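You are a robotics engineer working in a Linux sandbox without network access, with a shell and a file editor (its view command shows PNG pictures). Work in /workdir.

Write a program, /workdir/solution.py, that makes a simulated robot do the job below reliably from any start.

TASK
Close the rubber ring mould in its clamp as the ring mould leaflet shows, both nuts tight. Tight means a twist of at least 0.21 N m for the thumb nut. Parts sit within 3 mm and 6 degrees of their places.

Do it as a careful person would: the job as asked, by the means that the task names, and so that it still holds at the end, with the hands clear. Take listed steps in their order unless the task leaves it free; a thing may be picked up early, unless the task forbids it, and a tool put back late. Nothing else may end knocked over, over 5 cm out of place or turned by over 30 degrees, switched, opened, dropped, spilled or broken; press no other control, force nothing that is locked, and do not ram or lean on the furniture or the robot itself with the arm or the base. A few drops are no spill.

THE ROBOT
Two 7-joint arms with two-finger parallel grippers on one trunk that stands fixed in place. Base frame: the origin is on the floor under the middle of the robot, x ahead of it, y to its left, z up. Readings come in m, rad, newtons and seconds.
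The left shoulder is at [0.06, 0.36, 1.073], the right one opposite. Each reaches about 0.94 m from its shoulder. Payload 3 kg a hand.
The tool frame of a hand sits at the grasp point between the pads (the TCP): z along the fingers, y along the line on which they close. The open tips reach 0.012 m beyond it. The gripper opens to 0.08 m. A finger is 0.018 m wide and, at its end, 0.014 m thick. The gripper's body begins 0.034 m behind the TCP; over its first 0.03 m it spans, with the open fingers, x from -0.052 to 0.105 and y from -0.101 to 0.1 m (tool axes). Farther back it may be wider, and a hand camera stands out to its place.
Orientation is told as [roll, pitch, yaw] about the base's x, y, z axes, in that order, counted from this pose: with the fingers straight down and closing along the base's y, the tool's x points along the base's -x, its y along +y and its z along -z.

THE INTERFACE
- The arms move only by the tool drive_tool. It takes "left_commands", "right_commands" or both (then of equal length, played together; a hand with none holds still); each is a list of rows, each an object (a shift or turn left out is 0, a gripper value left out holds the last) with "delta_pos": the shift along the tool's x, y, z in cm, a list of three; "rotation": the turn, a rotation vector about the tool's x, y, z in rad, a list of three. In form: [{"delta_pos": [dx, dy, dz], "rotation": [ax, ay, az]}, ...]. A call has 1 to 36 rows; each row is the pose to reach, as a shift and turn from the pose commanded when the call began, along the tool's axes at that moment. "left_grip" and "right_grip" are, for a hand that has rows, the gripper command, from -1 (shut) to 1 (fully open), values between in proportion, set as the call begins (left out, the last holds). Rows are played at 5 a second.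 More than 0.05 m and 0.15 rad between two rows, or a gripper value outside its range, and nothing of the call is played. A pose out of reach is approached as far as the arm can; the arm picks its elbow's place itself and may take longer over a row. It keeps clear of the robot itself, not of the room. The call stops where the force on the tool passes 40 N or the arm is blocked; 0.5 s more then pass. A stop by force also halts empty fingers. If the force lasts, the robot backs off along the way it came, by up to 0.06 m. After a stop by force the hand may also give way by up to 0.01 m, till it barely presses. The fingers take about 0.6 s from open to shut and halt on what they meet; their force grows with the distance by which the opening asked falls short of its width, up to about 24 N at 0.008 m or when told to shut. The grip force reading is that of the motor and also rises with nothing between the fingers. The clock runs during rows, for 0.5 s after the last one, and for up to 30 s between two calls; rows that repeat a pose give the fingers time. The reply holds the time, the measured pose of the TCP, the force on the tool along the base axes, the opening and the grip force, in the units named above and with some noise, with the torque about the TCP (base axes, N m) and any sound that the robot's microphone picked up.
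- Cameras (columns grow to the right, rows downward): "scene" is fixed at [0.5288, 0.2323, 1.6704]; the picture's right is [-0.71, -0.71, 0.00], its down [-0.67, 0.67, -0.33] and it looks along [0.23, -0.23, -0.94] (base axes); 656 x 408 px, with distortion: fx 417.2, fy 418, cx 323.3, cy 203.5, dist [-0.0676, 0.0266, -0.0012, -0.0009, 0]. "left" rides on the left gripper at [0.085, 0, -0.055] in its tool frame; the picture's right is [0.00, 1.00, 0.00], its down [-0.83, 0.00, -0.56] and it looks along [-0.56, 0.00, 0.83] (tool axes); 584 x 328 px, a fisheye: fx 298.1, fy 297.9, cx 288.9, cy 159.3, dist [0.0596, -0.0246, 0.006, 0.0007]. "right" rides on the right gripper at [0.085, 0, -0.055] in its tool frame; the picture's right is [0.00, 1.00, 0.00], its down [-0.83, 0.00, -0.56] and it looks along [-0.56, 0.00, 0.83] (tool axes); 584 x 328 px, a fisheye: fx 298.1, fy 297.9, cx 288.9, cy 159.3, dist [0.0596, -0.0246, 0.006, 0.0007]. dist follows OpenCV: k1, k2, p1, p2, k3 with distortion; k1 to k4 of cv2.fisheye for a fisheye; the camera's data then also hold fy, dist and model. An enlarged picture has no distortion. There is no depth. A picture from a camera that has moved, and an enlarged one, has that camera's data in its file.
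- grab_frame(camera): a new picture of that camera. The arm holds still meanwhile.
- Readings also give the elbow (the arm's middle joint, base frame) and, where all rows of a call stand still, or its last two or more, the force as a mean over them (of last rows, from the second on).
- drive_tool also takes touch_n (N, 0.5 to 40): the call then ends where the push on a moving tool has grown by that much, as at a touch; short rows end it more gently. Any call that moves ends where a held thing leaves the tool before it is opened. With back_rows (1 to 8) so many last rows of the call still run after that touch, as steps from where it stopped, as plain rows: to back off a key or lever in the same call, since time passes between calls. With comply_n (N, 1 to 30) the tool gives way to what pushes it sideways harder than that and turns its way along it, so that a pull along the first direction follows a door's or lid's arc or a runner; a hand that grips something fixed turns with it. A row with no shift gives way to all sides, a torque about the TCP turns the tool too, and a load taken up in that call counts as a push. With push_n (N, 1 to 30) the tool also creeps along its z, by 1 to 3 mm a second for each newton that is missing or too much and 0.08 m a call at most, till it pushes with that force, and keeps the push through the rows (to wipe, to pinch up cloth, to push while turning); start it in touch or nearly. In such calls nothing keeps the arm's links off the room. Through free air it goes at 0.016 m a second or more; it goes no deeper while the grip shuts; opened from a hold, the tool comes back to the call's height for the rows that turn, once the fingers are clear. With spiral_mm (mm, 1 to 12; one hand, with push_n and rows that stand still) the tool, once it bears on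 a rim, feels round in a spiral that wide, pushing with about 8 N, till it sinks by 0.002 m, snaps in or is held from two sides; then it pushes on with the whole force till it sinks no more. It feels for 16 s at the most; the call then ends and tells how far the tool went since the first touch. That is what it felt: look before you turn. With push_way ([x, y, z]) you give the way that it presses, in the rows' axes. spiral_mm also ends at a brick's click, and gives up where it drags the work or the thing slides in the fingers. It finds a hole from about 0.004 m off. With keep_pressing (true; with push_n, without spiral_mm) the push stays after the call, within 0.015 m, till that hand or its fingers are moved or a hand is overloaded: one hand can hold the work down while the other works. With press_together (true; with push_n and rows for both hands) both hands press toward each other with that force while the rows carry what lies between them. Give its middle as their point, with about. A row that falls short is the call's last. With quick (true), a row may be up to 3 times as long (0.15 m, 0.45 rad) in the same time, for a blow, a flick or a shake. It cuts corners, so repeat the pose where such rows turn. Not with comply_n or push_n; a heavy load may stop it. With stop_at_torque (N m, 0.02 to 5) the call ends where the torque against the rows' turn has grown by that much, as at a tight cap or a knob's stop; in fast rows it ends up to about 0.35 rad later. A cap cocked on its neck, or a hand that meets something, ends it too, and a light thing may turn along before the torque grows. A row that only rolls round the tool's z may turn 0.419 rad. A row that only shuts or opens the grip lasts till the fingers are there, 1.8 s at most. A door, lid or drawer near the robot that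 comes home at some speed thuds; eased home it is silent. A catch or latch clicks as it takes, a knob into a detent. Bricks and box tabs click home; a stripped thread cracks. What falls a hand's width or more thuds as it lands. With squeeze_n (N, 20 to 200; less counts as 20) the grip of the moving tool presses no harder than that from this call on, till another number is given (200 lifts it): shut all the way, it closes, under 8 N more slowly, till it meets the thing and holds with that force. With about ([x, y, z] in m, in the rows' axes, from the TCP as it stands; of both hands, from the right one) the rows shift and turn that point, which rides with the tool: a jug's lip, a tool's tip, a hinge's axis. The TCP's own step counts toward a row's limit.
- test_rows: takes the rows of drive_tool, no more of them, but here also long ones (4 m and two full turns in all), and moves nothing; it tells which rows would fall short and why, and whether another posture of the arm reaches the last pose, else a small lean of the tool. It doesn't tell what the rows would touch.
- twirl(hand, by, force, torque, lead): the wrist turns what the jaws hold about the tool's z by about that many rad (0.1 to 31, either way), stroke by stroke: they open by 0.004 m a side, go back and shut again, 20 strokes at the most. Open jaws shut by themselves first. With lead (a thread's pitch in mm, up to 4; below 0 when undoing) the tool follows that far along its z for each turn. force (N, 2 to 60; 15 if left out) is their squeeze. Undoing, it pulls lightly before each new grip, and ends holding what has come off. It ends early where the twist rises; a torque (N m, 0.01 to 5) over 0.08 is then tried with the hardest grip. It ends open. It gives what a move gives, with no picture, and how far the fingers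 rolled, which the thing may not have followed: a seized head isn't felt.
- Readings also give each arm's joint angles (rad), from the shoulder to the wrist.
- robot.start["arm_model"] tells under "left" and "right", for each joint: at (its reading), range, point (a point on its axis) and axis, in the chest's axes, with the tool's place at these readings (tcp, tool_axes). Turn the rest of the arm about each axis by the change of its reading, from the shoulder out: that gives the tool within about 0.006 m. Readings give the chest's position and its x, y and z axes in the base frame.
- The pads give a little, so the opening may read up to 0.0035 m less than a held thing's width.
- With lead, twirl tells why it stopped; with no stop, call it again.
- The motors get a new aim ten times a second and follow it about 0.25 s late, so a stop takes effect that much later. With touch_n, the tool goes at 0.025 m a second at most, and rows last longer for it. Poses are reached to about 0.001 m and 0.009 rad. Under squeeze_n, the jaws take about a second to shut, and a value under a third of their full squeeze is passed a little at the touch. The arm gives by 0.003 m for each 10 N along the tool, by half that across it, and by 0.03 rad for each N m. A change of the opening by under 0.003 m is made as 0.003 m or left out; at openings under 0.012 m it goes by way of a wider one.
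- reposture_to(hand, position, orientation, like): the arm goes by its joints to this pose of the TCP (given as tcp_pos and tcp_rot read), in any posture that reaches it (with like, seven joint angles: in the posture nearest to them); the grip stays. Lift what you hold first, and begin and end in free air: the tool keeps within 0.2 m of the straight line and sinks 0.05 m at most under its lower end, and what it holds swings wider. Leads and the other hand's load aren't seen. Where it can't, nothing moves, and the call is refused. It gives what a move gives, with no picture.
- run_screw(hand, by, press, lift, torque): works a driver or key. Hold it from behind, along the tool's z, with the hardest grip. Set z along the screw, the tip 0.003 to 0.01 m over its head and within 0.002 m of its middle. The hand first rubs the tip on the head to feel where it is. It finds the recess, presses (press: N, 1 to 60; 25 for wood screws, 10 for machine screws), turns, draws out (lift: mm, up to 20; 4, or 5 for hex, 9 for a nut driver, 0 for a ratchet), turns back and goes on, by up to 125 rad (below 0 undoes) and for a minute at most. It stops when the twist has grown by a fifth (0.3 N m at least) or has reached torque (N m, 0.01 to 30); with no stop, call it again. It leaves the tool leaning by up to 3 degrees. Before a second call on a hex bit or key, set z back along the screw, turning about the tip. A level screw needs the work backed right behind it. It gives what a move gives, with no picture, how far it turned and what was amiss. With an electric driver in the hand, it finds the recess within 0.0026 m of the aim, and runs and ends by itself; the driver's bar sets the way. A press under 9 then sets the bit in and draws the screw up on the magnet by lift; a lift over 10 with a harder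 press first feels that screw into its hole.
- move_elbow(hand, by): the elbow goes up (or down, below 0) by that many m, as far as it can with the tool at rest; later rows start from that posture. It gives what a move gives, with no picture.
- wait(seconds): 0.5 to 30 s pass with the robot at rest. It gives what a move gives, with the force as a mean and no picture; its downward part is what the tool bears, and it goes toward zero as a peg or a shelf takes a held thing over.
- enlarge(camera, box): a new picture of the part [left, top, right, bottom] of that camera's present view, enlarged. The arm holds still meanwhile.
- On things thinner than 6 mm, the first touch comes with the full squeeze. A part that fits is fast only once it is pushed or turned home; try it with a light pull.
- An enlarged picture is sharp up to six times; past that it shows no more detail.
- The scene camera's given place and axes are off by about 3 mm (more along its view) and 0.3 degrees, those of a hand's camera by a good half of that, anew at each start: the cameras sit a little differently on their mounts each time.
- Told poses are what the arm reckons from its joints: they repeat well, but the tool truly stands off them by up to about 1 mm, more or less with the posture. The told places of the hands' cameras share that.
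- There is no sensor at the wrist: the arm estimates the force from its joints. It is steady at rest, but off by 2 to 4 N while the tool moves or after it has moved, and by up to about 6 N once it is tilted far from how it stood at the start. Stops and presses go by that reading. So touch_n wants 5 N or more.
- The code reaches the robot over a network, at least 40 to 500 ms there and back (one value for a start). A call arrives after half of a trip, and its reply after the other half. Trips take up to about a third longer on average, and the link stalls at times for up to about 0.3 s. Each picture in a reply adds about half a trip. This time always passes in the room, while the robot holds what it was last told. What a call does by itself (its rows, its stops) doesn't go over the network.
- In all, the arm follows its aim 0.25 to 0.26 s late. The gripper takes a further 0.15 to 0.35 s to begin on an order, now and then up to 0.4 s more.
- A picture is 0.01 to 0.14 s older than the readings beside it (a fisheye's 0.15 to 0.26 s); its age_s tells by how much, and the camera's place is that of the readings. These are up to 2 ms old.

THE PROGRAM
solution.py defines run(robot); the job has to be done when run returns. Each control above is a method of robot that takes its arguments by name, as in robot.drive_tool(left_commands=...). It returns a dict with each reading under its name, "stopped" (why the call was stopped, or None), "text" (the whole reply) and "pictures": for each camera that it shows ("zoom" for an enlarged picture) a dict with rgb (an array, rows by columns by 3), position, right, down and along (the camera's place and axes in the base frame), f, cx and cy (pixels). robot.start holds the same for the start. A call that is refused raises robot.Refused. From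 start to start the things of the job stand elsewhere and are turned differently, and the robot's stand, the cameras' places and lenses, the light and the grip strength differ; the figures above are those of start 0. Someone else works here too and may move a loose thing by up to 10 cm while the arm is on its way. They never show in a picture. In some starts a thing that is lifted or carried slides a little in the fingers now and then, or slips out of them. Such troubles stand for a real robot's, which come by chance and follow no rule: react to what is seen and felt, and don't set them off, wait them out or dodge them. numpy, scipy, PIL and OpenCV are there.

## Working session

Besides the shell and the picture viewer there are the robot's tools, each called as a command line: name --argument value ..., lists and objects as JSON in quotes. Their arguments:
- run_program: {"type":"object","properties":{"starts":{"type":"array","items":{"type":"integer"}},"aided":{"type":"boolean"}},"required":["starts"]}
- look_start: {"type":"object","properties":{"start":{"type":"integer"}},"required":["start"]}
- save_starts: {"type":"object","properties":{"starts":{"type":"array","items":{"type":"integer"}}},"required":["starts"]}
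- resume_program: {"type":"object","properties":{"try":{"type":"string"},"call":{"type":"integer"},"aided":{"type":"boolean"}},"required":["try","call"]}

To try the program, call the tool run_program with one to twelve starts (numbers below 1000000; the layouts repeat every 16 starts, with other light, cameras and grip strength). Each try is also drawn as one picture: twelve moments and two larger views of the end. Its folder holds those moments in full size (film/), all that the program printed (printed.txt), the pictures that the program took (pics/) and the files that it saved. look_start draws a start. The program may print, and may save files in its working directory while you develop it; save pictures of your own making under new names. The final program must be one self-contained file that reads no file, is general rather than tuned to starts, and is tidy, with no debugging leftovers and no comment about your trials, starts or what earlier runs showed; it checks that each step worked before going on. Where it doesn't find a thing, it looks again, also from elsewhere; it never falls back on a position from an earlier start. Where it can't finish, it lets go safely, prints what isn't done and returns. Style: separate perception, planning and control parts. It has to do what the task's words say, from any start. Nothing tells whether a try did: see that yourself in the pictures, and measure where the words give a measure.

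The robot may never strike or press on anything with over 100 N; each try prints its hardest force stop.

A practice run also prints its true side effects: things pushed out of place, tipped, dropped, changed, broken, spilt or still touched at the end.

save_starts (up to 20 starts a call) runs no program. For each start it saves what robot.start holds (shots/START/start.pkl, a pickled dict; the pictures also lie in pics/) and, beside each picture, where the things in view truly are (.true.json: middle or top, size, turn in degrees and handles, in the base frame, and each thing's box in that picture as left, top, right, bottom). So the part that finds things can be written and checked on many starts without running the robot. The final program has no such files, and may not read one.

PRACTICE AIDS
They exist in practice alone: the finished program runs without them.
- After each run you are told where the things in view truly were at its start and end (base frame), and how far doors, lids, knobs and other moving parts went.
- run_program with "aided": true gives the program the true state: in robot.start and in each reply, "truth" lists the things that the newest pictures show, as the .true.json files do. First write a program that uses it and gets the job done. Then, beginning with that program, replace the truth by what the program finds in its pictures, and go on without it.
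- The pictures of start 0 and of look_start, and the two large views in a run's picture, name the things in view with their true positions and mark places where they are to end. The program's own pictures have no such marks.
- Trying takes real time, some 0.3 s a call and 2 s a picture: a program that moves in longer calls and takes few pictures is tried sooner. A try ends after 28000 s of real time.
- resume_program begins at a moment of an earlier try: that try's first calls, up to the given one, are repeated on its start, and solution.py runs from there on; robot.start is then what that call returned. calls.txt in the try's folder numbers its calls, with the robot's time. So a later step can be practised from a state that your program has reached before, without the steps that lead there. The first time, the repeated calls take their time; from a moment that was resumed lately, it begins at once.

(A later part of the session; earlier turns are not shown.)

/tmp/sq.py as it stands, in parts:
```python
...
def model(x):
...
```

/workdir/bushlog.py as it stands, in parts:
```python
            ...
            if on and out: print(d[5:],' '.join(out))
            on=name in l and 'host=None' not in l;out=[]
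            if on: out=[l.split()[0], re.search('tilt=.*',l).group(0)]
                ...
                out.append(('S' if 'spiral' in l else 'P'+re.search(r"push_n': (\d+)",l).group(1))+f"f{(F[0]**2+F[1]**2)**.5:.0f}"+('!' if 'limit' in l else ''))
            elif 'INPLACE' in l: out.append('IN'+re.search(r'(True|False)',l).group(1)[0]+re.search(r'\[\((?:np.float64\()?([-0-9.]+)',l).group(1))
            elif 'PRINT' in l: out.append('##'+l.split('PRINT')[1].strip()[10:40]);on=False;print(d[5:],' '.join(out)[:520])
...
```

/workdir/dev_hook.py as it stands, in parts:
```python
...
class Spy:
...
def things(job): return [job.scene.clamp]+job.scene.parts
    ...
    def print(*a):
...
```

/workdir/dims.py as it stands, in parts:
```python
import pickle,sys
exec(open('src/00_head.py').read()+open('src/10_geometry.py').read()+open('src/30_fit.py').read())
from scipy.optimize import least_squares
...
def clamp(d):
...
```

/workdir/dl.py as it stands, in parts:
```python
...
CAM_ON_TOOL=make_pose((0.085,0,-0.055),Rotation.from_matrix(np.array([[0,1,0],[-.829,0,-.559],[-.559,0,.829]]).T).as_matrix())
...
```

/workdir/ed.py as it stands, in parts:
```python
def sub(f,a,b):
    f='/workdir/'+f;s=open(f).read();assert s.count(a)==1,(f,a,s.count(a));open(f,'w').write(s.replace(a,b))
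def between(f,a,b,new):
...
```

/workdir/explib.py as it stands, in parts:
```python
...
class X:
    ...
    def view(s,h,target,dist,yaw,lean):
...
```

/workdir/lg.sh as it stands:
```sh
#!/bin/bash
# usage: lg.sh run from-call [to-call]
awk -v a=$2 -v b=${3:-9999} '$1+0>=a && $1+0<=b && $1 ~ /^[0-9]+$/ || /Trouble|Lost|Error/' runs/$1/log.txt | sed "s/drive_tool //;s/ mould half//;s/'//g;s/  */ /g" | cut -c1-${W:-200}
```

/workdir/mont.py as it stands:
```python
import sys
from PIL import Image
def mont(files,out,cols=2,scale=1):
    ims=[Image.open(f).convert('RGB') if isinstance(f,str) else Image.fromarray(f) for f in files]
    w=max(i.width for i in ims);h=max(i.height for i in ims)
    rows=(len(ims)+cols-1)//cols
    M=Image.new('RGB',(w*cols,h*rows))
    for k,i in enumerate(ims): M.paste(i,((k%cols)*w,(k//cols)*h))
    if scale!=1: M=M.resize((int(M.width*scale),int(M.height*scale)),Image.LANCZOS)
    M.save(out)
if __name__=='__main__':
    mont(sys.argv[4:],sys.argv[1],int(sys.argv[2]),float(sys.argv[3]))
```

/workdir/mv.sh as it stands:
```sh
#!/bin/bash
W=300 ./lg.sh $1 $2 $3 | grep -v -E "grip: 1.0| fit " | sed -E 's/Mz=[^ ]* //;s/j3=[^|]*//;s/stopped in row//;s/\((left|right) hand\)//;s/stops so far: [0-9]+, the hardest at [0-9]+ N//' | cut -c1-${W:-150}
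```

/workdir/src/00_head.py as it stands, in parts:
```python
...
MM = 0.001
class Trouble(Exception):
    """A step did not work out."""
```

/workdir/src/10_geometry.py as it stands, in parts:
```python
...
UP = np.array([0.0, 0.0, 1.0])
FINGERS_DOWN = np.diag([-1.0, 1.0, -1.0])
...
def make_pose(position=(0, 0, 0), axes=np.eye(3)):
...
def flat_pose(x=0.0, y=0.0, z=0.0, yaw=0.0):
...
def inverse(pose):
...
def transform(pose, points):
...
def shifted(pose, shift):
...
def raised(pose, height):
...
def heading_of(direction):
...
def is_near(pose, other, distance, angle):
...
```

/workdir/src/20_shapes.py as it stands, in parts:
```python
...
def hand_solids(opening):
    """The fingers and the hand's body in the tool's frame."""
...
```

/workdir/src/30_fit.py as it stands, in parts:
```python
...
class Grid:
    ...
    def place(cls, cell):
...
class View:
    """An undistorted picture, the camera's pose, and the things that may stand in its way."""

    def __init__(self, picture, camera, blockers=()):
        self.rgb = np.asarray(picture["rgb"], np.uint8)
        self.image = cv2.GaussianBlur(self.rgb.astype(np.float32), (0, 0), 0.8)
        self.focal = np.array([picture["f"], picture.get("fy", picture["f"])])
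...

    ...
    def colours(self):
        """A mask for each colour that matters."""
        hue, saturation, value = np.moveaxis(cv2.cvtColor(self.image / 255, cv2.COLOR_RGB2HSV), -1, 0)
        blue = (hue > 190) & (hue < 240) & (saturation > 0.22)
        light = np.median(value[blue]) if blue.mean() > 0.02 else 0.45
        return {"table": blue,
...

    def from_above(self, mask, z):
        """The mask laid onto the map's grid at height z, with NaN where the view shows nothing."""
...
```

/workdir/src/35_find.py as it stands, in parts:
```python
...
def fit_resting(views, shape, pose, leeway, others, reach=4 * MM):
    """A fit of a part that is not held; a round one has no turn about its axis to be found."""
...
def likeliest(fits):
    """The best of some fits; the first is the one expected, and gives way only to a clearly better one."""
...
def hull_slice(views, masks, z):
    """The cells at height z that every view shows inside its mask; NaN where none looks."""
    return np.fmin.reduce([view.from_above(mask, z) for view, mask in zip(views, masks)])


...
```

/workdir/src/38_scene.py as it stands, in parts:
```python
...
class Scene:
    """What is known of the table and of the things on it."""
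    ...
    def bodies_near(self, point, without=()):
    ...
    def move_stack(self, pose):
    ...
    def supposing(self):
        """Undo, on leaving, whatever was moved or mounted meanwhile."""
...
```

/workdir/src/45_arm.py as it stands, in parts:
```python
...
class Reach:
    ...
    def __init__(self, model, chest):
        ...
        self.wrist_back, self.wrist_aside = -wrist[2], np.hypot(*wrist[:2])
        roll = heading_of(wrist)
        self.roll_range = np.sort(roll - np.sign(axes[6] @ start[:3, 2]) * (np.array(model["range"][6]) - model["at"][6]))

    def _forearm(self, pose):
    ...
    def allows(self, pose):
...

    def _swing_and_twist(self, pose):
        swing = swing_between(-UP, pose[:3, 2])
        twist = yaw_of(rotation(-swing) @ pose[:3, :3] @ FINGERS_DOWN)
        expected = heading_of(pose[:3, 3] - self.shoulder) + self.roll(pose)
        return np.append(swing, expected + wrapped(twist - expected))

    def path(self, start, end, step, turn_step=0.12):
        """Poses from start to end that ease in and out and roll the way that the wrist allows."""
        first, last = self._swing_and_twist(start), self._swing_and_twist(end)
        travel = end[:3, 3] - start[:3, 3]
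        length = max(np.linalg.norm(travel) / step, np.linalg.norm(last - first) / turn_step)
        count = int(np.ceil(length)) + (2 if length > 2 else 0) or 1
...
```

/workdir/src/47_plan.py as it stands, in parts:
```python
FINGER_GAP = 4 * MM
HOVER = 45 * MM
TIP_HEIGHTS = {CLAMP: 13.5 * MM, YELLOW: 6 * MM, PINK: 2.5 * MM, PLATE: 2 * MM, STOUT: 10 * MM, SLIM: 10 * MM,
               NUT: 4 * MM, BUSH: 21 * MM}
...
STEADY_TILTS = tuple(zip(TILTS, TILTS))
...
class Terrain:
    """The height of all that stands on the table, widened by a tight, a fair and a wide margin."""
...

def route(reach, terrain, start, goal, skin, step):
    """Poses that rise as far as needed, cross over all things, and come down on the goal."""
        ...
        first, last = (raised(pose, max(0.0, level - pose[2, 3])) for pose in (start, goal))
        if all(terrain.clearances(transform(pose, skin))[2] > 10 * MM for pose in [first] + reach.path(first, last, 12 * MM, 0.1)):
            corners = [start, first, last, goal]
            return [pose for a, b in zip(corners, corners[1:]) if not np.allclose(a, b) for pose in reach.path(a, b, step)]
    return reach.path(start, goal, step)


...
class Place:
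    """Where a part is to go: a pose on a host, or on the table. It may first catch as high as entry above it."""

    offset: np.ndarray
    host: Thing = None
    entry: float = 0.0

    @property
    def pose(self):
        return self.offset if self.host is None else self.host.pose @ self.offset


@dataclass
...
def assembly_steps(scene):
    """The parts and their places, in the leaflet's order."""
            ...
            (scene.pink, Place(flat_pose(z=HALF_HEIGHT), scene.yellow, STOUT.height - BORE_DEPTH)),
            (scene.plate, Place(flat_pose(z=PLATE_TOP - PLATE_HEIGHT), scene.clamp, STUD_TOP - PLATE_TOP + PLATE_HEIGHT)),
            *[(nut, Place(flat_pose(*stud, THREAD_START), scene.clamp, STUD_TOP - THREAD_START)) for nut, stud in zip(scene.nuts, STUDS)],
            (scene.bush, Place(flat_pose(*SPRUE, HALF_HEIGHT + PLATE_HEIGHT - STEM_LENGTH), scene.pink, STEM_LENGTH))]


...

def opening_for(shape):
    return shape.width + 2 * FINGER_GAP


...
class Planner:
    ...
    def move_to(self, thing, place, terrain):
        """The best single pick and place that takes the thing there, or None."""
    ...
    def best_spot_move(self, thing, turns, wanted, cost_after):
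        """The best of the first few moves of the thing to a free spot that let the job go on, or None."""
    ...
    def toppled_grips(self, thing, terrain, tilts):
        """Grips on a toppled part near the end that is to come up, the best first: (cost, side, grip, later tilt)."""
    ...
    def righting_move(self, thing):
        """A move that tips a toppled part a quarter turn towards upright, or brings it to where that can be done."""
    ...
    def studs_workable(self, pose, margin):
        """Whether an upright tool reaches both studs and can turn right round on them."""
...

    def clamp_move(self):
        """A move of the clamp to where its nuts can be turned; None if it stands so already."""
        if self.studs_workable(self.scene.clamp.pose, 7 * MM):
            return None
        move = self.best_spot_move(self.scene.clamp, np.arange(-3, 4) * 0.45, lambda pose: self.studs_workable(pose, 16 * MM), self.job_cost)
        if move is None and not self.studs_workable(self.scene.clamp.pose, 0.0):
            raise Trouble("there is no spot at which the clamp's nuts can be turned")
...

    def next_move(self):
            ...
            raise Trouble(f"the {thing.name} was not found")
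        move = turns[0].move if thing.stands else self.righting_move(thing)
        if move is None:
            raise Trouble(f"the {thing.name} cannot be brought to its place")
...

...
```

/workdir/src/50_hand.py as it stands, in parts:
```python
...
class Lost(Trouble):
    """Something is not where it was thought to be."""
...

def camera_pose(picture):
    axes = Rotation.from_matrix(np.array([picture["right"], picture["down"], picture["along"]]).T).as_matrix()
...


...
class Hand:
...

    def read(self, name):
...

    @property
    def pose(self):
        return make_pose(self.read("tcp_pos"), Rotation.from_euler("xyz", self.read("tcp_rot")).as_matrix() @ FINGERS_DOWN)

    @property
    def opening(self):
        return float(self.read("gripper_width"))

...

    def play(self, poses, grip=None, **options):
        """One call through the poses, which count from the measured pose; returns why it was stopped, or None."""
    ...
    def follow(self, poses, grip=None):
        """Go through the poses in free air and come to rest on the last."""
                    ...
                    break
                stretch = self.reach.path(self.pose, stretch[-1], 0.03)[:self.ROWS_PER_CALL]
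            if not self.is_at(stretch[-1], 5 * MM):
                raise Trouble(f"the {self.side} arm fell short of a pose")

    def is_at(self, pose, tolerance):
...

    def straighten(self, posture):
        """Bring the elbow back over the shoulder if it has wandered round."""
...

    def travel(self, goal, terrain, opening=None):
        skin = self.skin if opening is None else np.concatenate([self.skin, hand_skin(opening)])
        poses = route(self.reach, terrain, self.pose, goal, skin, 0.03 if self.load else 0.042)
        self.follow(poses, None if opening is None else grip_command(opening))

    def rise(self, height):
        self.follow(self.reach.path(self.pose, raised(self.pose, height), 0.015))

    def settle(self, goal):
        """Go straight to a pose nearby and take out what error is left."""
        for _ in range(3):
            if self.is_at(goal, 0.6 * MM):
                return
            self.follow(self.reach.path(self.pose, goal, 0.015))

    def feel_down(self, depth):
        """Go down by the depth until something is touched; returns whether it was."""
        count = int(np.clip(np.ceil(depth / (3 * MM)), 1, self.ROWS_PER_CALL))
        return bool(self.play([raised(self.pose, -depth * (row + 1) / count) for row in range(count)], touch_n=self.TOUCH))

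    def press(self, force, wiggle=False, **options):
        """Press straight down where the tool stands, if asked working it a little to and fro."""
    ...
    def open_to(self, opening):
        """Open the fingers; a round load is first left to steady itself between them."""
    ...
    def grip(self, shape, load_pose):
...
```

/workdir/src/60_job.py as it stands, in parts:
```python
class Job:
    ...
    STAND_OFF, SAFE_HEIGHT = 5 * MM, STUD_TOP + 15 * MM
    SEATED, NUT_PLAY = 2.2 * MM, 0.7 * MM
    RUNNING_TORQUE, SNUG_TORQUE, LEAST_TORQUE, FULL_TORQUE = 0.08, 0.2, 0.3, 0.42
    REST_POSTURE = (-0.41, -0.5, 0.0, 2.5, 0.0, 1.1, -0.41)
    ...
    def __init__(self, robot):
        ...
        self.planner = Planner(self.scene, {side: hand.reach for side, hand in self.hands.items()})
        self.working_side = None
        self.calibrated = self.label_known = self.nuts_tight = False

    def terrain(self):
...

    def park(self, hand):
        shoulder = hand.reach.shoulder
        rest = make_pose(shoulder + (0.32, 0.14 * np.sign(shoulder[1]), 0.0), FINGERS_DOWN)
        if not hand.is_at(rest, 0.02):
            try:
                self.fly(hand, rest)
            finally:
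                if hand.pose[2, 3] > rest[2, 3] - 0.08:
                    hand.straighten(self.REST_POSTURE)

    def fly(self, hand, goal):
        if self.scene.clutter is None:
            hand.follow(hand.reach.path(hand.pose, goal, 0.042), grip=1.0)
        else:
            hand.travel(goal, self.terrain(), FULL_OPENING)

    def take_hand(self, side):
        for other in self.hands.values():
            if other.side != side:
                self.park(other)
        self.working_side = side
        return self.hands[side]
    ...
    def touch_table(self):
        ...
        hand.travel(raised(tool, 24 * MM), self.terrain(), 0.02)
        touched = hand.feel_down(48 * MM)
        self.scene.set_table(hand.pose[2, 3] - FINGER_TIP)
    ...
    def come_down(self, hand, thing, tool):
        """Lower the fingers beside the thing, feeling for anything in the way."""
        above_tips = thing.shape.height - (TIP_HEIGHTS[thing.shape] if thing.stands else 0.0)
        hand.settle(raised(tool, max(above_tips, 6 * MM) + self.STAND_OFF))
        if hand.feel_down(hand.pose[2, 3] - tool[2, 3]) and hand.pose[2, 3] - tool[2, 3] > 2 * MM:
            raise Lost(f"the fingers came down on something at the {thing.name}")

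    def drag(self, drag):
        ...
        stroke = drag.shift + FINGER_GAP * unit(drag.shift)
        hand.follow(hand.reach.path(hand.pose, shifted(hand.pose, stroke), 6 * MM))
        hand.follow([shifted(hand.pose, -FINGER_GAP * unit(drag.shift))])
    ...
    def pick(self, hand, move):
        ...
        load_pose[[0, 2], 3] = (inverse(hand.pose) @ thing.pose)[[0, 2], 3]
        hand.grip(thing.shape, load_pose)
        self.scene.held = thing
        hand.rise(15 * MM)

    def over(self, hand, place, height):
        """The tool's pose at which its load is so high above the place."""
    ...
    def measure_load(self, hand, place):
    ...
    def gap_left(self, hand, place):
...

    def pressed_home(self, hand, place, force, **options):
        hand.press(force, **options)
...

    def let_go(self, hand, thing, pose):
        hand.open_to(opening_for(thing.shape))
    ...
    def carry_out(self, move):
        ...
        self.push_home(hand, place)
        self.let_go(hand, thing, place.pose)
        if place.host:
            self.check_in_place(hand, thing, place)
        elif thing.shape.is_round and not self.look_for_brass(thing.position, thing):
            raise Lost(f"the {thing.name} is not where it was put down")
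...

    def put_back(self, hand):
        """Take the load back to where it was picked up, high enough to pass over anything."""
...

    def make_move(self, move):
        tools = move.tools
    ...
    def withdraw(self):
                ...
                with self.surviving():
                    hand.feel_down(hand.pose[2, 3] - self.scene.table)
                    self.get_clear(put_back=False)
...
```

```bash
cd /workdir; cp -r src /tmp/src_025; cat ed.py; cat src/00_head.py; cat > /tmp/ed1.py <<'E'
import sys; sys.path.insert(0,'/workdir')
from ed import *
# --- colours
sub('src/30_fit.py','''        """A mask for each colour that matters."""
        hue, saturation, value = np.moveaxis(cv2.cvtColor(self.image / 255, cv2.COLOR_RGB2HSV), -1, 0)
        blue = (hue > 190) & (hue < 240) & (saturation > 0.22)
''','''        """A mask for each colour that matters, with the camera's colour cast taken out by the table's blue."""
        def analysed(image):
            hue, saturation, value = np.moveaxis(cv2.cvtColor(image / 255, cv2.COLOR_RGB2HSV), -1, 0)
            return hue, saturation, value, (hue > 190) & (hue < 240) & (saturation > 0.22)

        _, saturation, _, blue = analysed(self.image)
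        plain = blue & (saturation > 0.3)
        tint = np.median(self.image[plain], 0) if plain.mean() > 0.1 else self.TABLE_TINT
        gains = np.clip(self.TABLE_TINT * tint.mean() / tint, 0.85, 1.18).astype(np.float32)
        hue, saturation, value, blue = analysed(self.image * gains)
''')
sub('src/30_fit.py','''may stand in its way."""

''','''may stand in its way."""

    TABLE_TINT = np.array([0.72, 1.0, 1.28])

''')
sub('src/35_find.py','''    """The cells at height z that every view shows inside its mask; NaN where none looks."""
    return np.fmin.reduce([view.from_above(mask, z) for view, mask in zip(views, masks)])
''','''    """The cells at height z that the views, bar one in five, show inside their masks; NaN where none looks."""
    layers = np.sort([view.from_above(mask, z) for view, mask in zip(views, masks)], 0)
    return np.take_along_axis(layers, np.isfinite(layers).sum(0, keepdims=True) // 5, 0)[0]
''')
# --- roll
sub('src/45_arm.py','''        roll = heading_of(wrist)
        self.roll_range = np.sort(roll - np.sign(axes[6] @ start[:3, 2]) * (np.array(model["range"][6]) - model["at"][6]))
''','''        self.roll_sense = -np.sign(axes[6] @ start[:3, 2])
        self.roll_zero = heading_of(wrist) - self.roll_sense * model["at"][6]
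        self.roll_range = np.sort(self.roll_of_joint(np.array(model["range"][6])))

    def roll_of_joint(self, angle):
        return self.roll_zero + self.roll_sense * angle
''')
sub('src/45_arm.py','''    def _swing_and_twist(self, pose):''','''    def _swing_and_twist(self, pose, roll):''')
sub('src/45_arm.py','''self.shoulder) + self.roll(pose)
''','''self.shoulder) + roll
''')
sub('src/45_arm.py','''    def path(self, start, end, step, turn_step=0.12):
        """Poses from start to end that ease in and out and roll the way that the wrist allows."""
        first, last = self._swing_and_twist(start), self._swing_and_twist(end)
        travel = end[:3, 3] - start[:3, 3]
''','''    def path(self, start, roll, end, step, turn_step=0.12):
        """Poses from start, where the wrist has the given roll, to end; they ease in and out and roll the way that it allows."""
        travel = end[:3, 3] - start[:3, 3]
        slight = is_near(start, raised(end, -travel[2]), 0.03, 0.15)
        first, last = self._swing_and_twist(start, roll), self._swing_and_twist(end, roll if slight else self.roll(end))
''')
sub('src/47_plan.py','def route(reach, terrain, start, goal, skin, step):','def route(reach, terrain, start, roll, goal, skin, step):')
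sub('src/47_plan.py','reach.path(first, last, 12 * MM, 0.1)','reach.path(first, roll, last, 12 * MM, 0.1)')
sub('src/47_plan.py','reach.path(a, b, step)]','reach.path(a, roll, b, step)]')
sub('src/47_plan.py','return reach.path(start, goal, step)','return reach.path(start, roll, goal, step)')
# --- places
sub('src/47_plan.py','''    """Where a part is to go: a pose on a host, or on the table. It may first catch as high as entry above it."""

    offset: np.ndarray
    host: Thing = None
    entry: float = 0.0
''','''    """Where a part is to go: a pose on a host, or on the table. It may first catch as high as entry above it.

    A loose part settles under its own weight; a push fit may be let go as high as push_fit, and is then pressed in from above.
    """

    offset: np.ndarray
    host: Thing = None
    entry: float = 0.0
    loose: bool = False
    push_fit: float = 0.0
''')
sub('src/47_plan.py','STUD_TOP - PLATE_TOP + PLATE_HEIGHT)),','STUD_TOP - PLATE_TOP + PLATE_HEIGHT, loose=True)),')
sub('src/47_plan.py','scene.pink, STEM_LENGTH))]','scene.pink, STEM_LENGTH, push_fit=9 * MM))]')
sub('src/47_plan.py','''def opening_for(shape):''','''def pressing_pose(axes, point):
    """The tool pose with these axes at which the lowest part of the shut fingertips lies on the point."""
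    lowest = np.array([9 * MM * np.clip(-10 * axes[2, 0], -1, 1), 0.0, FINGER_TIP])
    return make_pose(point - axes @ lowest, axes)


def opening_for(shape):''')
sub('src/47_plan.py','''    def clamp_move(self):
        """A move of the clamp to where its nuts can be turned; None if it stands so already."""
        if self.studs_workable(self.scene.clamp.pose, 7 * MM):
            return None
        move = self.best_spot_move(self.scene.clamp, np.arange(-3, 4) * 0.45, lambda pose: self.studs_workable(pose, 16 * MM), self.job_cost)
''','''    def best_clamp_move(self, cost_after):
        return self.best_spot_move(self.scene.clamp, np.arange(-3, 4) * 0.45, lambda pose: self.studs_workable(pose, 16 * MM), cost_after)

    def clamp_out_of_way(self, thing):
        """A move of the clamp that lets a hand get at a part beside it, or None."""
        def pick_cost(terrain):
            if thing.stands:
                return move.cost if (move := self.move_to(thing, Place(thing.pose), terrain)) else np.inf
            return grips[0][0] if (grips := self.toppled_grips(thing, terrain, STEADY_TILTS)) else np.inf

        def cost_after(pose):
            with self.scene.supposing():
                self.scene.move_stack(pose)
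                return 2 * pick_cost(Terrain(self.scene, [thing]))

        hemmed_in = np.isinf(pick_cost(Terrain(self.scene, [thing]))) and np.isfinite(pick_cost(Terrain(self.scene, [thing, *self.scene.stack])))
        return self.best_clamp_move(cost_after) if hemmed_in else None

    def clamp_move(self):
        """A move of the clamp to where its nuts can be turned; None if it stands so already."""
        if self.studs_workable(self.scene.clamp.pose, 7 * MM):
            return None
        move = self.best_clamp_move(self.job_cost)
''')
sub('src/47_plan.py','''        move = turns[0].move if thing.stands else self.righting_move(thing)
''','''        move = (turns[0].move if thing.stands else self.righting_move(thing)) or self.clamp_out_of_way(thing)
''')
# --- hand
H='src/50_hand.py'
sub(H,'''def camera_pose(picture):''','''class FellShort(Trouble):
    """An arm could not take a pose."""


def camera_pose(picture):''')
sub(H,'''    @property
    def blockers(self):''','''    @property
    def roll(self):
        return self.reach.roll_of_joint(self.read("joint angles")[6])

    @property
    def blockers(self):''')
sub(H,'''    def play(self, poses''','''    def path_to(self, goal, step):
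        return self.reach.path(self.pose, self.roll, goal, step)

    def play(self, poses''')
sub(H,'self.reach.path(self.pose, stretch[-1], 0.03)','self.path_to(stretch[-1], 0.03)')
sub(H,'raise Trouble(f"the {self.side} arm fell short','raise FellShort(f"the {self.side} arm fell short')
between(H,'    def straighten(self, posture):','    def travel(self','''    def straighten(self, goal, posture):
        """Go by the joints to an upright pose if the arm is not there yet or its elbow has wandered round."""
        if abs(self.read("joint angles")[2]) > 0.25 or not self.is_at(goal, 0.02):
            with suppress(self.robot.Refused):
                self.reading = self.robot.reposture_to(hand=self.side, position=goal[:3, 3].tolist(), orientation=[0.0, 0.0, 0.0], like=list(posture))

''')
sub(H,'route(self.reach, terrain, self.pose, goal,','route(self.reach, terrain, self.pose, self.roll, goal,')
between(H,'    def rise(self, height):','    def press(self','''    def rise(self, height):
        """Go straight up by the height, or as far as the arm can."""
        with suppress(FellShort):
            self.follow(self.path_to(raised(self.pose, height), 0.015))

    def feel_down(self, start, depth, force=TOUCH, step=3 * MM):
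        """Go to a pose nearby, and down from it by the depth until the force is felt; returns whether it was."""
        for _ in range(3):
            if not self.is_at(start, 1.2 * MM):
                self.follow(self.path_to(start, 0.015))
        count = int(np.clip(np.ceil(depth / step), 1, self.ROWS_PER_CALL))
        return bool(self.play([raised(start, -depth * (row + 1) / count) for row in range(count)], touch_n=force))

''')
# --- job
J='src/60_job.py'
between(J,'    def park(self, hand):','    def take_hand','''    def park(self, hand):
        shoulder = hand.reach.shoulder
        rest = make_pose(shoulder + (0.32, 0.14 * np.sign(shoulder[1]), 0.0), FINGERS_DOWN)
        if hand.is_at(rest, 0.02):
            return
        try:
            self.fly(hand, rest)
        except FellShort:
            hand.rise(rest[2, 3] - hand.pose[2, 3])
        if hand.pose[2, 3] > rest[2, 3] - 0.12:
            hand.straighten(rest, self.REST_POSTURE)
        if not hand.is_at(rest, 0.02):
            raise FellShort(f"the {hand.side} arm does not get out of the way")

    def fly(self, hand, goal):
        if self.scene.clutter is None:
            hand.follow(hand.path_to(goal, 0.042), grip=1.0)
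        else:
            hand.travel(goal, self.terrain(), FULL_OPENING)

''')
sub(J,'touched = hand.feel_down(48 * MM)','touched = hand.feel_down(hand.pose, 48 * MM)')
between(J,'        above_tips = thing.shape.height','            raise Lost(f"the fingers came down','''        height = max(thing.shape.height - (TIP_HEIGHTS[thing.shape] if thing.stands else 0.0), 6 * MM) + self.STAND_OFF
        if hand.feel_down(raised(tool, height), height) and hand.pose[2, 3] - tool[2, 3] > 2 * MM:
''')
sub(J,'hand.reach.path(hand.pose, shifted(hand.pose, stroke), 6 * MM)','hand.path_to(shifted(hand.pose, stroke), 6 * MM)')
sub(J,'''        hand.grip(thing.shape, load_pose)
        self.scene.held = thing
''','''        hand.grip(thing.shape, load_pose)
        self.scene.held, self.picked_at = thing, hand.pose
''')
sub(J,'''        self.working_side = None
''','''        self.working_side = self.picked_at = None
''')
between(J,'    def pressed_home(self','    def let_go(self','''    def is_home(self, hand, place):
        self.measure_load(hand, place)
        return self.gap_left(hand, place) < max(self.SEATED, place.push_fit)

    def pressed_home(self, hand, place, force, **options):
        hand.press(force, **options)
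        return self.is_home(hand, place)

    def push_home(self, hand, place):
        """Lower the load into its place; where it catches, feel round for the way in or try a little to the side."""
        height = place.entry + self.STAND_OFF
        for shift in self.SIDE_STEPS:
            aside = replace(place, offset=place.offset @ flat_pose(*np.multiply(shift, MM)))
            hand.feel_down(self.over(hand, aside, height), height + (-1 * MM if place.loose else 4 * MM))
            if place.host is None or (place.loose and self.is_home(hand, place)) or self.pressed_home(hand, place, 12.0):
                return
            if not hand.load.soft and self.pressed_home(hand, place, 14.0, spiral_mm=3):
                return
            if self.gap_left(hand, place) < place.entry - 1.2 * MM and self.pressed_home(hand, place, 22.0, wiggle=hand.load.soft):
                return
            hand.rise(height + 6 * MM - self.gap_left(hand, place))
        raise Trouble(f"the {hand.load.name} does not go home")

    def press_from_above(self, hand, thing, place):
        """Push a part that stands in its seat fully home with the shut fingertips."""
        tool = pressing_pose(hand.pose[:3, :3], transform(place.pose, UP * thing.shape.height))
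        hand.open_to(0.0)
        hand.feel_down(raised(tool, place.push_fit + 3 * MM), place.push_fit + 16 * MM, self.FIRM_PUSH, 1 * MM)
        if hand.pose[2, 3] - tool[2, 3] > 1.5 * MM:
            hand.press(self.FIRM_PUSH, wiggle=True)
        hand.rise(HOVER)

''')
sub(J,'''    SEATED, NUT_PLAY = 2.2 * MM, 0.7 * MM
''','''    SEATED, NUT_PLAY, FIRM_PUSH = 2.2 * MM, 0.7 * MM, 30.0
''')
sub(J,'''        self.let_go(hand, thing, place.pose)
''','''        self.let_go(hand, thing, place.pose)
        if place.push_fit:
            self.press_from_above(hand, thing, place)
''')
between(J,'    def put_back(self, hand):','    def make_move','''    def rise_clear(self, hand):
        hand.rise(max(self.scene.table + self.SAFE_HEIGHT + FINGER_TIP - hand.pose[2, 3], 0.0) + (30 * MM if hand.load else 5 * MM))

    def put_back(self, hand):
        """Take the load back to where it was picked up, high enough to pass over anything."""
        self.rise_clear(hand)
        hand.travel(raised(self.picked_at, HOVER + 25 * MM), self.terrain())
        hand.feel_down(raised(self.picked_at, 20 * MM), 30 * MM)

    def get_clear(self, put_back=True):
        """Put down what is held, and lift the open hands above all things."""
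        for hand in self.hands.values():
            if hand.load and put_back:
                self.put_back(hand)
            if hand.load or (self.scene.table and hand.pose[2, 3] < self.scene.table + self.SAFE_HEIGHT + FINGER_TIP):
                hand.open_to(min(hand.opening + 2 * FINGER_GAP, FULL_OPENING))
                self.rise_clear(hand)
        self.scene.held = None

''')
sub(J,'hand.feel_down(hand.pose[2, 3] - self.scene.table)','hand.feel_down(hand.pose, hand.pose[2, 3] - self.scene.table)')
E
python /tmp/ed1.py && grep -n "settle\|reach.path" src/*.py | cut -c1-140; grep -n "def is_near" -A4 src/10_geometry.py
```

```text
def sub(f,a,b):
    f='/workdir/'+f;s=open(f).read();assert s.count(a)==1,(f,a,s.count(a));open(f,'w').write(s.replace(a,b))
def between(f,a,b,new):
    f='/workdir/'+f;s=open(f).read();i=s.index(a);j=s.index(b,i) if b else len(s);open(f,'w').write(s[:i]+new+s[j:])
"""Close the rubber ring mould in its clamp, in the order of the leaflet.

The file has five parts: geometry, the shapes of the things, perception, planning and control.
Lengths are in metres, poses are 4 x 4 matrices, and a part's origin is the middle of its underside.
"""
import copy
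import itertools
from contextlib import contextmanager, suppress
from dataclasses import dataclass, field, replace
from functools import cached_property, lru_cache

import cv2
import numpy as np
from scipy import ndimage
from scipy.spatial.transform import Rotation

MM = 0.001


class Trouble(Exception):
    """A step did not work out."""


src/47_plan.py:61:        if all(terrain.clearances(transform(pose, skin))[2] > 10 * MM for pose in [first] + reach.path(first, roll, last, 
src/47_plan.py:63:            return [pose for a, b in zip(corners, corners[1:]) if not np.allclose(a, b) for pose in reach.path(a, roll, b,
src/47_plan.py:64:    return reach.path(start, roll, goal, step)
src/47_plan.py:71:    A loose part settles under its own weight; a push fit may be let go as high as push_fit, and is then pressed in from a
src/50_hand.py:70:        return self.reach.path(self.pose, self.roll, goal, step)
89:def is_near(pose, other, distance, angle):
90-    return np.abs(pose[:3, 3] - other[:3, 3]).max() < distance and np.abs(pose_difference(pose, other)[3:]).max() < angle
91-
92-
93-def slab_span(start, step, low, high):
```

```bash
cd /workdir; cat > /tmp/neg.py <<'E'
import sys; sys.path.insert(0,'/workdir')
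from dl import *
import zlib,collections
R=collections.defaultdict(list)
for d in sorted(glob.glob('/workdir/runs/025*')):
    S=pickle.loads(zlib.decompress(open(d+'/states.z','rb').read()));F=pickle.load(open(d+'/fits.pkl','rb'))
    for n,st in S.items():
        e=[e for e in F if e['n']==n and e['name']=='clamp']
        if not e or not st['flags']['label_known']: continue
        e=e[0];sc=Scene();T=[sc.clamp]+sc.parts
        for t,p in zip(T,st['poses']): t.pose=p
        sc.mounted=[T[i] for i in st['mounted']];sc.table=st['table']
        thing,place=next((s for s in assembly_steps(sc) if s[0] not in sc.mounted),(None,None))
        if thing is None or thing.shape is NUT: continue
        v=View(dict(rgb=cv2.imdecode(e['jpg'],1),f=e['f'][0],fy=e['f'][1],cx=e['c'][0],cy=e['c'][1]),e['camera'],[(hand_solids(.05),e['camera']@inverse(CAM_ON_TOOL))])
        thing.pose=place.pose;others=sc.bodies_near(place.pose[:3,3],[thing])
        fits=[fit_resting([v], thing.shape, raised(place.pose, gap), IN_SEAT, others, 2 * MM) for gap in np.arange(0, place.entry + 1 * MM, 2.5 * MM)]
        p,s=likeliest(fits);R[thing.name].append(f'{s:.2f}@{(p[2,3]-place.pose[2,3])*1e3:.0f}')
for k,v in R.items(): print(k,' '.join(v))
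E
python /tmp/neg.py; grep -h "INPLACE.*True mounted=True" runs/025*/log.txt | sed 's/np.float64//g' | python -c "
import sys,re,collections
R=collections.defaultdict(list)
for l in sys.stdin:
    R[re.search('INPLACE (.*?) True',l).group(1)].append(float(re.search(r'\), ([0-9.]+)\)',l).group(1)))
for k,v in R.items(): print(k,sorted(v))"
```

```text
yellow mould half 0.21@-2 0.27@-3 0.20@-2 0.20@0 0.27@4 0.17@-2 0.23@-2 0.23@-1 0.27@4 0.27@4 0.27@4 0.26@4
stout core 0.26@-0 0.23@-1 0.15@1 0.22@1 0.25@-1 0.18@-1 0.26@0 0.25@-0 0.19@-0 0.15@0 0.17@1 0.17@0
slim core 0.23@-2 0.20@-1 0.26@-0 0.23@-0 0.31@-2 0.29@-5 0.23@-2 0.24@-2 0.27@-2 0.26@-0 0.17@2 0.20@0
pink mould half 0.32@2 0.35@-2 0.48@5 0.23@-3 0.49@4 0.30@3 0.27@6 0.32@-3 0.28@-6 0.37@-4 0.18@-6 0.29@1
pressure plate 0.33@16 0.35@14 0.37@14 0.35@13 0.35@14 0.34@14 0.39@22 0.35@14 0.37@14 0.35@14 0.35@15 0.37@14
sprue bush 0.07@-0 0.05@1 0.12@1 0.09@1 0.05@0 0.10@0 0.12@12 0.03@1 0.05@2 0.11@0 0.05@1 0.11@-3 0.09@1 0.13@-2 0.20@20 0.06@1 0.44@21 0.03@2 0.08@1 0.22@17 0.02@1 0.13@3 0.06@0 0.04@1 0.13@2 0.22@18 0.08@-3 0.10@-2 0.55@12
yellow mould half [1.0, 1.0, 1.0, 1.0, 1.0, 1.0, 1.0, 1.0, 1.0, 1.0, 1.0, 1.0]
stout core [0.79, 0.81, 0.81, 0.82, 0.83, 0.84, 0.88, 0.88, 0.89, 0.89, 0.92, 0.93]
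slim core [0.75, 0.82, 0.82, 0.83, 0.84, 0.86, 0.87, 0.87, 0.87, 0.89, 0.89, 0.9]
pink mould half [0.96, 0.99, 0.99, 0.99, 1.0, 1.0, 1.0, 1.0, 1.0, 1.0, 1.0, 1.0]
pressure plate [0.79, 0.86, 0.86, 0.87, 0.88, 0.92, 0.94, 0.94, 0.96, 0.97, 0.98]
thumb nut [0.82, 0.87, 0.88, 0.88, 0.88, 0.88, 0.89, 0.89, 0.9, 0.9, 0.9, 0.9, 0.9, 0.91, 0.92, 0.93, 0.93, 0.93, 0.94, 0.95, 0.95]
sprue bush [0.78, 0.93, 0.97, 0.98, 0.98, 0.98, 0.99, 0.99]
```

```bash
cd /workdir; python - <<'E'
import re,glob
for d in sorted(glob.glob('runs/02[0-5]*')):
    try: L=open(d+'/log.txt').read().split('\n')
    except: continue
    for i,l in enumerate(L):
        if 'slipped out' in l:
            j=max(k for k in range(i) if 'carry_out' in L[k]) if any('carry_out' in x for x in L[:i]) else 0
            g=[k for k in range(j,i) if "grip': -1.0" in L[k]]
            if not g: continue
            g=g[-1];P=lambda k:re.search(r'p=\[(.*?)\]',L[k]).group(1).split()
            mv=[k for k in range(g,i) if 'drive_tool' in L[k]]
            print(d[5:],L[j].split('carry_out')[1][:24],'calls',len(mv)-1,'dt',int(L[i].split()[1])-int(L[g].split()[1]),P(g),'->',P(mv[-1]),re.search(r'w=\S+',L[mv[-1]]).group(0),re.sub(r'.*\| ','',L[mv[-1]])[:60])
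E
```

```text
022_start33  clamp right cost=3.5 ho calls 2 dt 3 ['654.4', '27.1', '765.6'] -> ['656.5', '24.4', '781.1'] w=11.6 stopped in row 6 (right hand): the held thing left the tool;
022_start37  clamp right cost=12.5 h calls 1 dt 2 ['735.9', '-29.8', '769.1'] -> ['736.5', '-29.8', '781.5'] w=11.5 stopped in row 2 (right hand): the held thing left the tool;
022_start37  clamp right cost=12.5 h calls 1 dt 1 ['735.3', '-29.7', '769.'] -> ['735.9', '-29.3', '779.1'] w=11.9 stopped in row 2 (right hand): the held thing left the tool;
022_start40  stout core left cost=0. calls 2 dt 4 ['462.', '-139.8', '762.7'] -> ['520.5', '-60.3', '840.7'] w=0.0 stops so far: 1, the hardest at 40 N stopped in row 7 (left 
025_start50  sprue bush left cost=0. calls 2 dt 4 ['689.4', '58.', '772.6'] -> ['623.7', '85.5', '855.'] w=0.0 stopped in row 7 (left hand): the held thing left the tool; 
025_start51  pressure plate left cos calls 2 dt 3 ['608.2', '178.4', '754.'] -> ['603.4', '172.7', '792.5'] w=0.0 stopped in row 3 (left hand): the held thing left the tool; 
025_start52  pressure plate left cos calls 2 dt 4 ['553.', '2.7', '754.'] -> ['618.7', '6.3', '819.4'] w=0.0 stopped in row 5 (left hand): the held thing left the tool; 
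025_start54  clamp right cost=9.2 ho calls 2 dt 5 ['750.9', '-21.5', '766.1'] -> ['746.3', '-25.2', '802.1'] w=0.0 stopped in row 5 (right hand): the held thing left the tool;
025_start54  clamp right cost=9.1 ho calls 2 dt 6 ['738.', '-34.1', '765.6'] -> ['737.', '-35.8', '800.9'] w=11.8 stopped in row 10 (right hand): the held thing left the tool
025_start54  stout core right cost=0 calls 2 dt 4 ['641.5', '57.3', '762.2'] -> ['716.7', '-35.6', '846.4'] w=0.0 stopped in row 6 (right hand): the held thing left the tool;
025_start54  clamp right cost=4.9 ho calls 1 dt 2 ['739.7', '-52.3', '765.3'] -> ['740.5', '-51.5', '782.'] w=49.1 stopped in row 4 (right hand): the held thing left the tool;
025_start54  clamp right cost=5.6 ho calls 1 dt 3 ['741.3', '-54.', '766.3'] -> ['741.3', '-53.6', '781.5'] w=48.2 stopped in row 4 (right hand): the held thing left the tool;
025_start55  pressure plate left cos calls 6 dt 13 ['475.3', '147.4', '754.5'] -> ['688.2', '28.9', '809.'] w=35.7 stopped in row 2 (left hand): the force on the tool passed i
025_start56  yellow mould half left  calls 2 dt 4 ['705.9', '238.8', '759.7'] -> ['649.2', '194.8', '807.4'] w=21.8 stopped in row 6 (left hand): the held thing left the tool; 
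025_start56  slim core left cost=0.1 calls 1 dt 2 ['708.5', '50.7', '763.1'] -> ['708.7', '49.7', '777.9'] w=0.0 stopped in row 4 (left hand): the held thing left the tool; 
025_start58  sprue bush left cost=0. calls 54 dt 201 ['802.7', '243.1', '772.8'] -> ['802.6', '242.9', '844.2'] w=0.0 stopped in row 4 (left hand): the held thing left the tool; 
025_start58  sprue bush left cost=0. calls 2 dt 4 ['802.8', '243.', '771.4'] -> ['788.', '236.8', '837.9'] w=0.0 stopped in row 4 (left hand): the held thing left the tool; 
025_start63  clamp right cost=20.3 h calls 2 dt 5 ['795.', '-67.9', '766.9'] -> ['784.8', '-46.4', '812.4'] w=11.8 stopped in row 5 (right hand): the held thing left the tool;
```

```bash
cd /workdir; for r in runs/02[0-5]*; do [ -f $r/log.txt ] && grep -H -A22 "carry_out clamp" $r/log.txt | grep -E "carry_out clamp|left the tool|let_go|grip': -1" | awk '/carry_out clamp/{printf "\n%s", $0; on=1;next} on&&/grip.: -1/{printf " G%s",$0;next} on{printf " %s", $0; on=0}' | sed -E "s/runs\///;s/\/log.txt[:-] */ /g;s/runs[^ ]* //g;s/ +[0-9]+ carry_out clamp//;s/host=None//;s/G *[0-9]+ +[0-9]+ +drive_tool . n=1 \{[^}]*\}//;s/Mz=[^ ]* //g;s/j3=[^|]*\|//g;s/ +[0-9]+ +[0-9]+ +drive_tool . n=[0-9]+ \{\}/ ->/;s/stopped in row.*/SLIP/;s/  */ /g" | cut -c1-230; done | grep .; W=200 ./lg.sh 025_start54 46 66 | cut -c1-150
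```

```text
022_start32 31 left cost=17.9 tilt=0.00 p=[755.6 2.7 764.8] F=[0.3 0.3 0.2] w=61.8 42 126 let_go 
022_start33 32 right cost=3.5 tilt=0.00 p=[654.4 27.1 765.6] F=[-0.1 0.6 -1.1] w=61.8 -> p=[656.5 24.4 781.1] F=[ 0.3 -0.4 0.6] w=11.6 SLIP
022_start37 44 right cost=44.1 tilt=0.00
022_start37 56 right cost=12.5 tilt=0.00 p=[735.9 -29.8 769.1] F=[-0.4 0.3 0.1] w=61.9 -> p=[736.5 -29.8 781.5] F=[-1. 0. -0.6] w=11.5 SLIP
022_start37 74 right cost=12.9 tilt=0.00 p=[735.4 -29.4 770.4] F=[0. 0.5 0.9] w=0.0 
022_start37 92 right cost=12.5 tilt=0.00 p=[736.2 -30.2 770.2] F=[ 0.6 1.1 -0.4] w=0.0 
022_start37 109 right cost=12.6 tilt=0.00 p=[735.6 -30.8 770.3] F=[-1. 1.4 1.1] w=0.0 
022_start37 128 right cost=12.6 tilt=0.00 p=[735.9 -30.6 769.4] F=[ 0.5 1.2 -0.2] w=0.0 
022_start37 145 right cost=12.9 tilt=0.00 p=[736. -30.9 769.9] F=[-1.4 0.1 -1.3] w=0.0 
022_start37 164 right cost=12.6 tilt=0.00 p=[735.8 -30. 769.3] F=[ 0.2 -0.6 -1.4] w=0.0 
022_start37 183 right cost=12.6 tilt=0.00 p=[736.2 -30.3 769.9] F=[-0.5 0.5 -1. ] w=0.0 
022_start37 200 right cost=12.9 tilt=0.00 p=[735.2 -29.6 769.4] F=[-0.7 -0.1 0.4] w=0.0 
022_start37 217 right cost=12.2 tilt=0.00 p=[735.4 -29.6 769.5] F=[-0.6 0.8 -1.4] w=0.0 
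022_start37 234 right cost=12.5 tilt=0.00 p=[735.3 -29.7 769. ] F=[-0.9 -0.1 -0.1] w=61.9 -> p=[735.9 -29.3 779.1] F=[-0.3 0.7 0.2] w=11.9 SLIP
022_start37 252 right cost=12.5 tilt=0.00 p=[735.6 -29.9 769.9] F=[-0.9 -0.1 -0.1] w=0.0 
022_start37 269 right cost=12.5 tilt=0.00 p=[735.1 -28.9 769.5] F=[-0.5 0.1 0.4] w=0.0 
025_start53 34 right cost=12.6 tilt=[0.0, 0.0] p=[735.2 -29.8 765.1] F=[-0.7 -0.5 0.7] w=61.7 48 113 let_go 
025_start54 37 right cost=9.2 tilt=[0.0, 0.0] p=[750.9 -21.5 766.1] F=[-0.7 1.6 -2.1] w=61.9 -> p=[746.3 -25.2 802.1] F=[-0.2 1.5 -1.1] w=0.0 SLIP
025_start54 58 right cost=9.1 tilt=[0.0, 0.0] p=[738. -34.1 765.6] F=[ 0.3 2.3 -1.2] w=61.9 -> p=[737. -35.8 800.9] F=[ 0.9 1.6 -0.5] w=11.8 SLIP
025_start54 221 right cost=4.9 tilt=[0.0, 0.0] p=[739.7 -52.3 765.3] F=[-1.6 1.3 0.3] w=61.9 -> p=[740.5 -51.5 782. ] F=[ 0.8 2.8 -1.4] w=49.1 SLIP
025_start54 241 right cost=5.6 tilt=[0.0, 0.0] p=[741.3 -54. 766.3] F=[ 0. 1.5 -0.3] w=61.9 -> p=[741.3 -53.6 781.5] F=[-1.4 2.1 -0.7] w=48.2 SLIP
025_start55 85 right cost=1.9 tilt=[0.0, 0.0] p=[679.8 17.6 766.9] F=[-0.3 -0.2 3.5] w=61.7 96 236 let_go 
025_start63 35 right cost=20.3 tilt=[0.2, 0.2] p=[795. -67.9 766.9] F=[-1. -0.5 -0.4] w=61.9 -> p=[784.8 -46.4 812.4] F=[ 0.4 0.4 -0.1] w=11.8 SLIP
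025_start63 56 right cost=19.7 tilt=[0.0, 0.0] p=[782.3 -66.3 764.9] F=[ 0.1 -0.1 0.6] w=61.9 69 183 let_go 
 46 150 r n=18 {} p=[746.3 -25.2 802.1] F=[-0.2 1.5 -1.1] Mz=-0.04 w=0.0 j3=0.43 j7=0.08 ez=1.15 | stopped in row 5 (right hand): the held thing left 
 46 150 PRINT Set back: the part slipped out of the fingers.
 47 153 r n=1 {right_grip: -0.8} p=[746.4 -25.2 801. ] F=[ 0.2 1.2 -1.6] Mz=-0.02 w=8.0 j3=0.43 j7=0.08 ez=1.15 | 
 48 156 r n=7 {} p=[746.3 -25.7 843.7] F=[0.7 2.3 0. ] Mz=-0.03 w=8.0 j3=0.44 j7=0.07 ez=1.18 | 
 49 161 r n=20 {right_grip: 1.0} p=[ 380. -500.1 1072.6] F=[-0.5 1.8 -2.1] Mz=0.03 w=79.9 j3=0.14 j7=-0.49 ez=1.38 | 
 50 164 r n=13 {right_grip: 1.0} p=[ 517.5 -159.7 1089. ] F=[-1.5 1.5 -2.3] Mz=-0.03 w=79.9 j3=0.67 j7=0.39 ez=1.37 | 
 52 168 r n=9 {right_grip: 1.0} p=[ 694.7 -159.5 1081.5] F=[-1.5 1.2 -1.1] Mz=-0.02 w=79.9 j3=0.60 j7=0.44 ez=1.28 | 
 54 173 r n=16 {right_grip: 1.0} p=[ 380.1 -500.2 1072.2] F=[ 0.3 1.9 -1. ] Mz=-0.01 w=79.9 j3=0.18 j7=-0.52 ez=1.38 | 
 55 177 l n=13 {left_grip: 1.0} p=[ 519.4 159.3 1087.2] F=[ 0.1 -1.1 -0.8] Mz=-0.49 w=79.9 j3=0.60 j7=0.39 ez=1.37 | 
 57 181 l n=9 {left_grip: 1.0} p=[ 696.4 159.6 1081.7] F=[2.5 1.1 0.6] Mz=-0.30 w=79.9 j3=0.55 j7=0.43 ez=1.27 | 
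 58 181 survey -> []
 58 181 carry_out clamp right cost=9.1 host=None tilt=[0.0, 0.0]
 59 199 l n=16 {left_grip: 1.0} p=[ 380.8 500.7 1072.4] F=[ 1.9 -0.1 0.5] Mz=-0.10 w=79.9 j3=0.14 j7=-0.49 ez=1.38 | 
 60 204 r n=19 {right_grip: 0.75} p=[740.4 -36.3 847.1] F=[-0.3 2.2 -0.9] Mz=-0.05 w=70.0 j3=0.49 j7=0.24 ez=1.19 | 
 61 204 fit clamp v1 sup=0.89 d=[ 0.3 1. -0.4] r=[-0. -0. 0.] 
 62 207 r n=9 {} p=[737.9 -34.2 776.7] F=[-0.1 0.7 -0.8] Mz=0.00 w=70.0 j3=0.45 j7=0.24 ez=1.15 | 
 63 209 r n=4 {touch_n: 7.0} p=[738.1 -34.2 765.4] F=[ 0.5 2.1 -0.7] Mz=-0.01 w=70.0 j3=0.44 j7=0.24 ez=1.14 | 
 64 211 r n=1 {right_grip: -1.0} p=[738. -34.1 765.6] F=[ 0.3 2.3 -1.2] Mz=-0.10 w=61.9 j3=0.45 j7=0.24 ez=1.14 | 
 65 214 r n=4 {} p=[738.7 -33.5 781.4] F=[ -0.3 1.8 -15.4] Mz=-0.09 w=61.9 j3=0.45 j7=0.23 ez=1.15 | 
 65 214 line_up 
 66 217 r n=21 {} p=[737. -35.8 800.9] F=[ 0.9 1.6 -0.5] Mz=-0.05 w=11.8 j3=0.61 j7=-0.59 ez=1.16 | stopped in row 10 (right hand): the held thing lef
 66 217 PRINT Set back: the part slipped out of the fingers.
```

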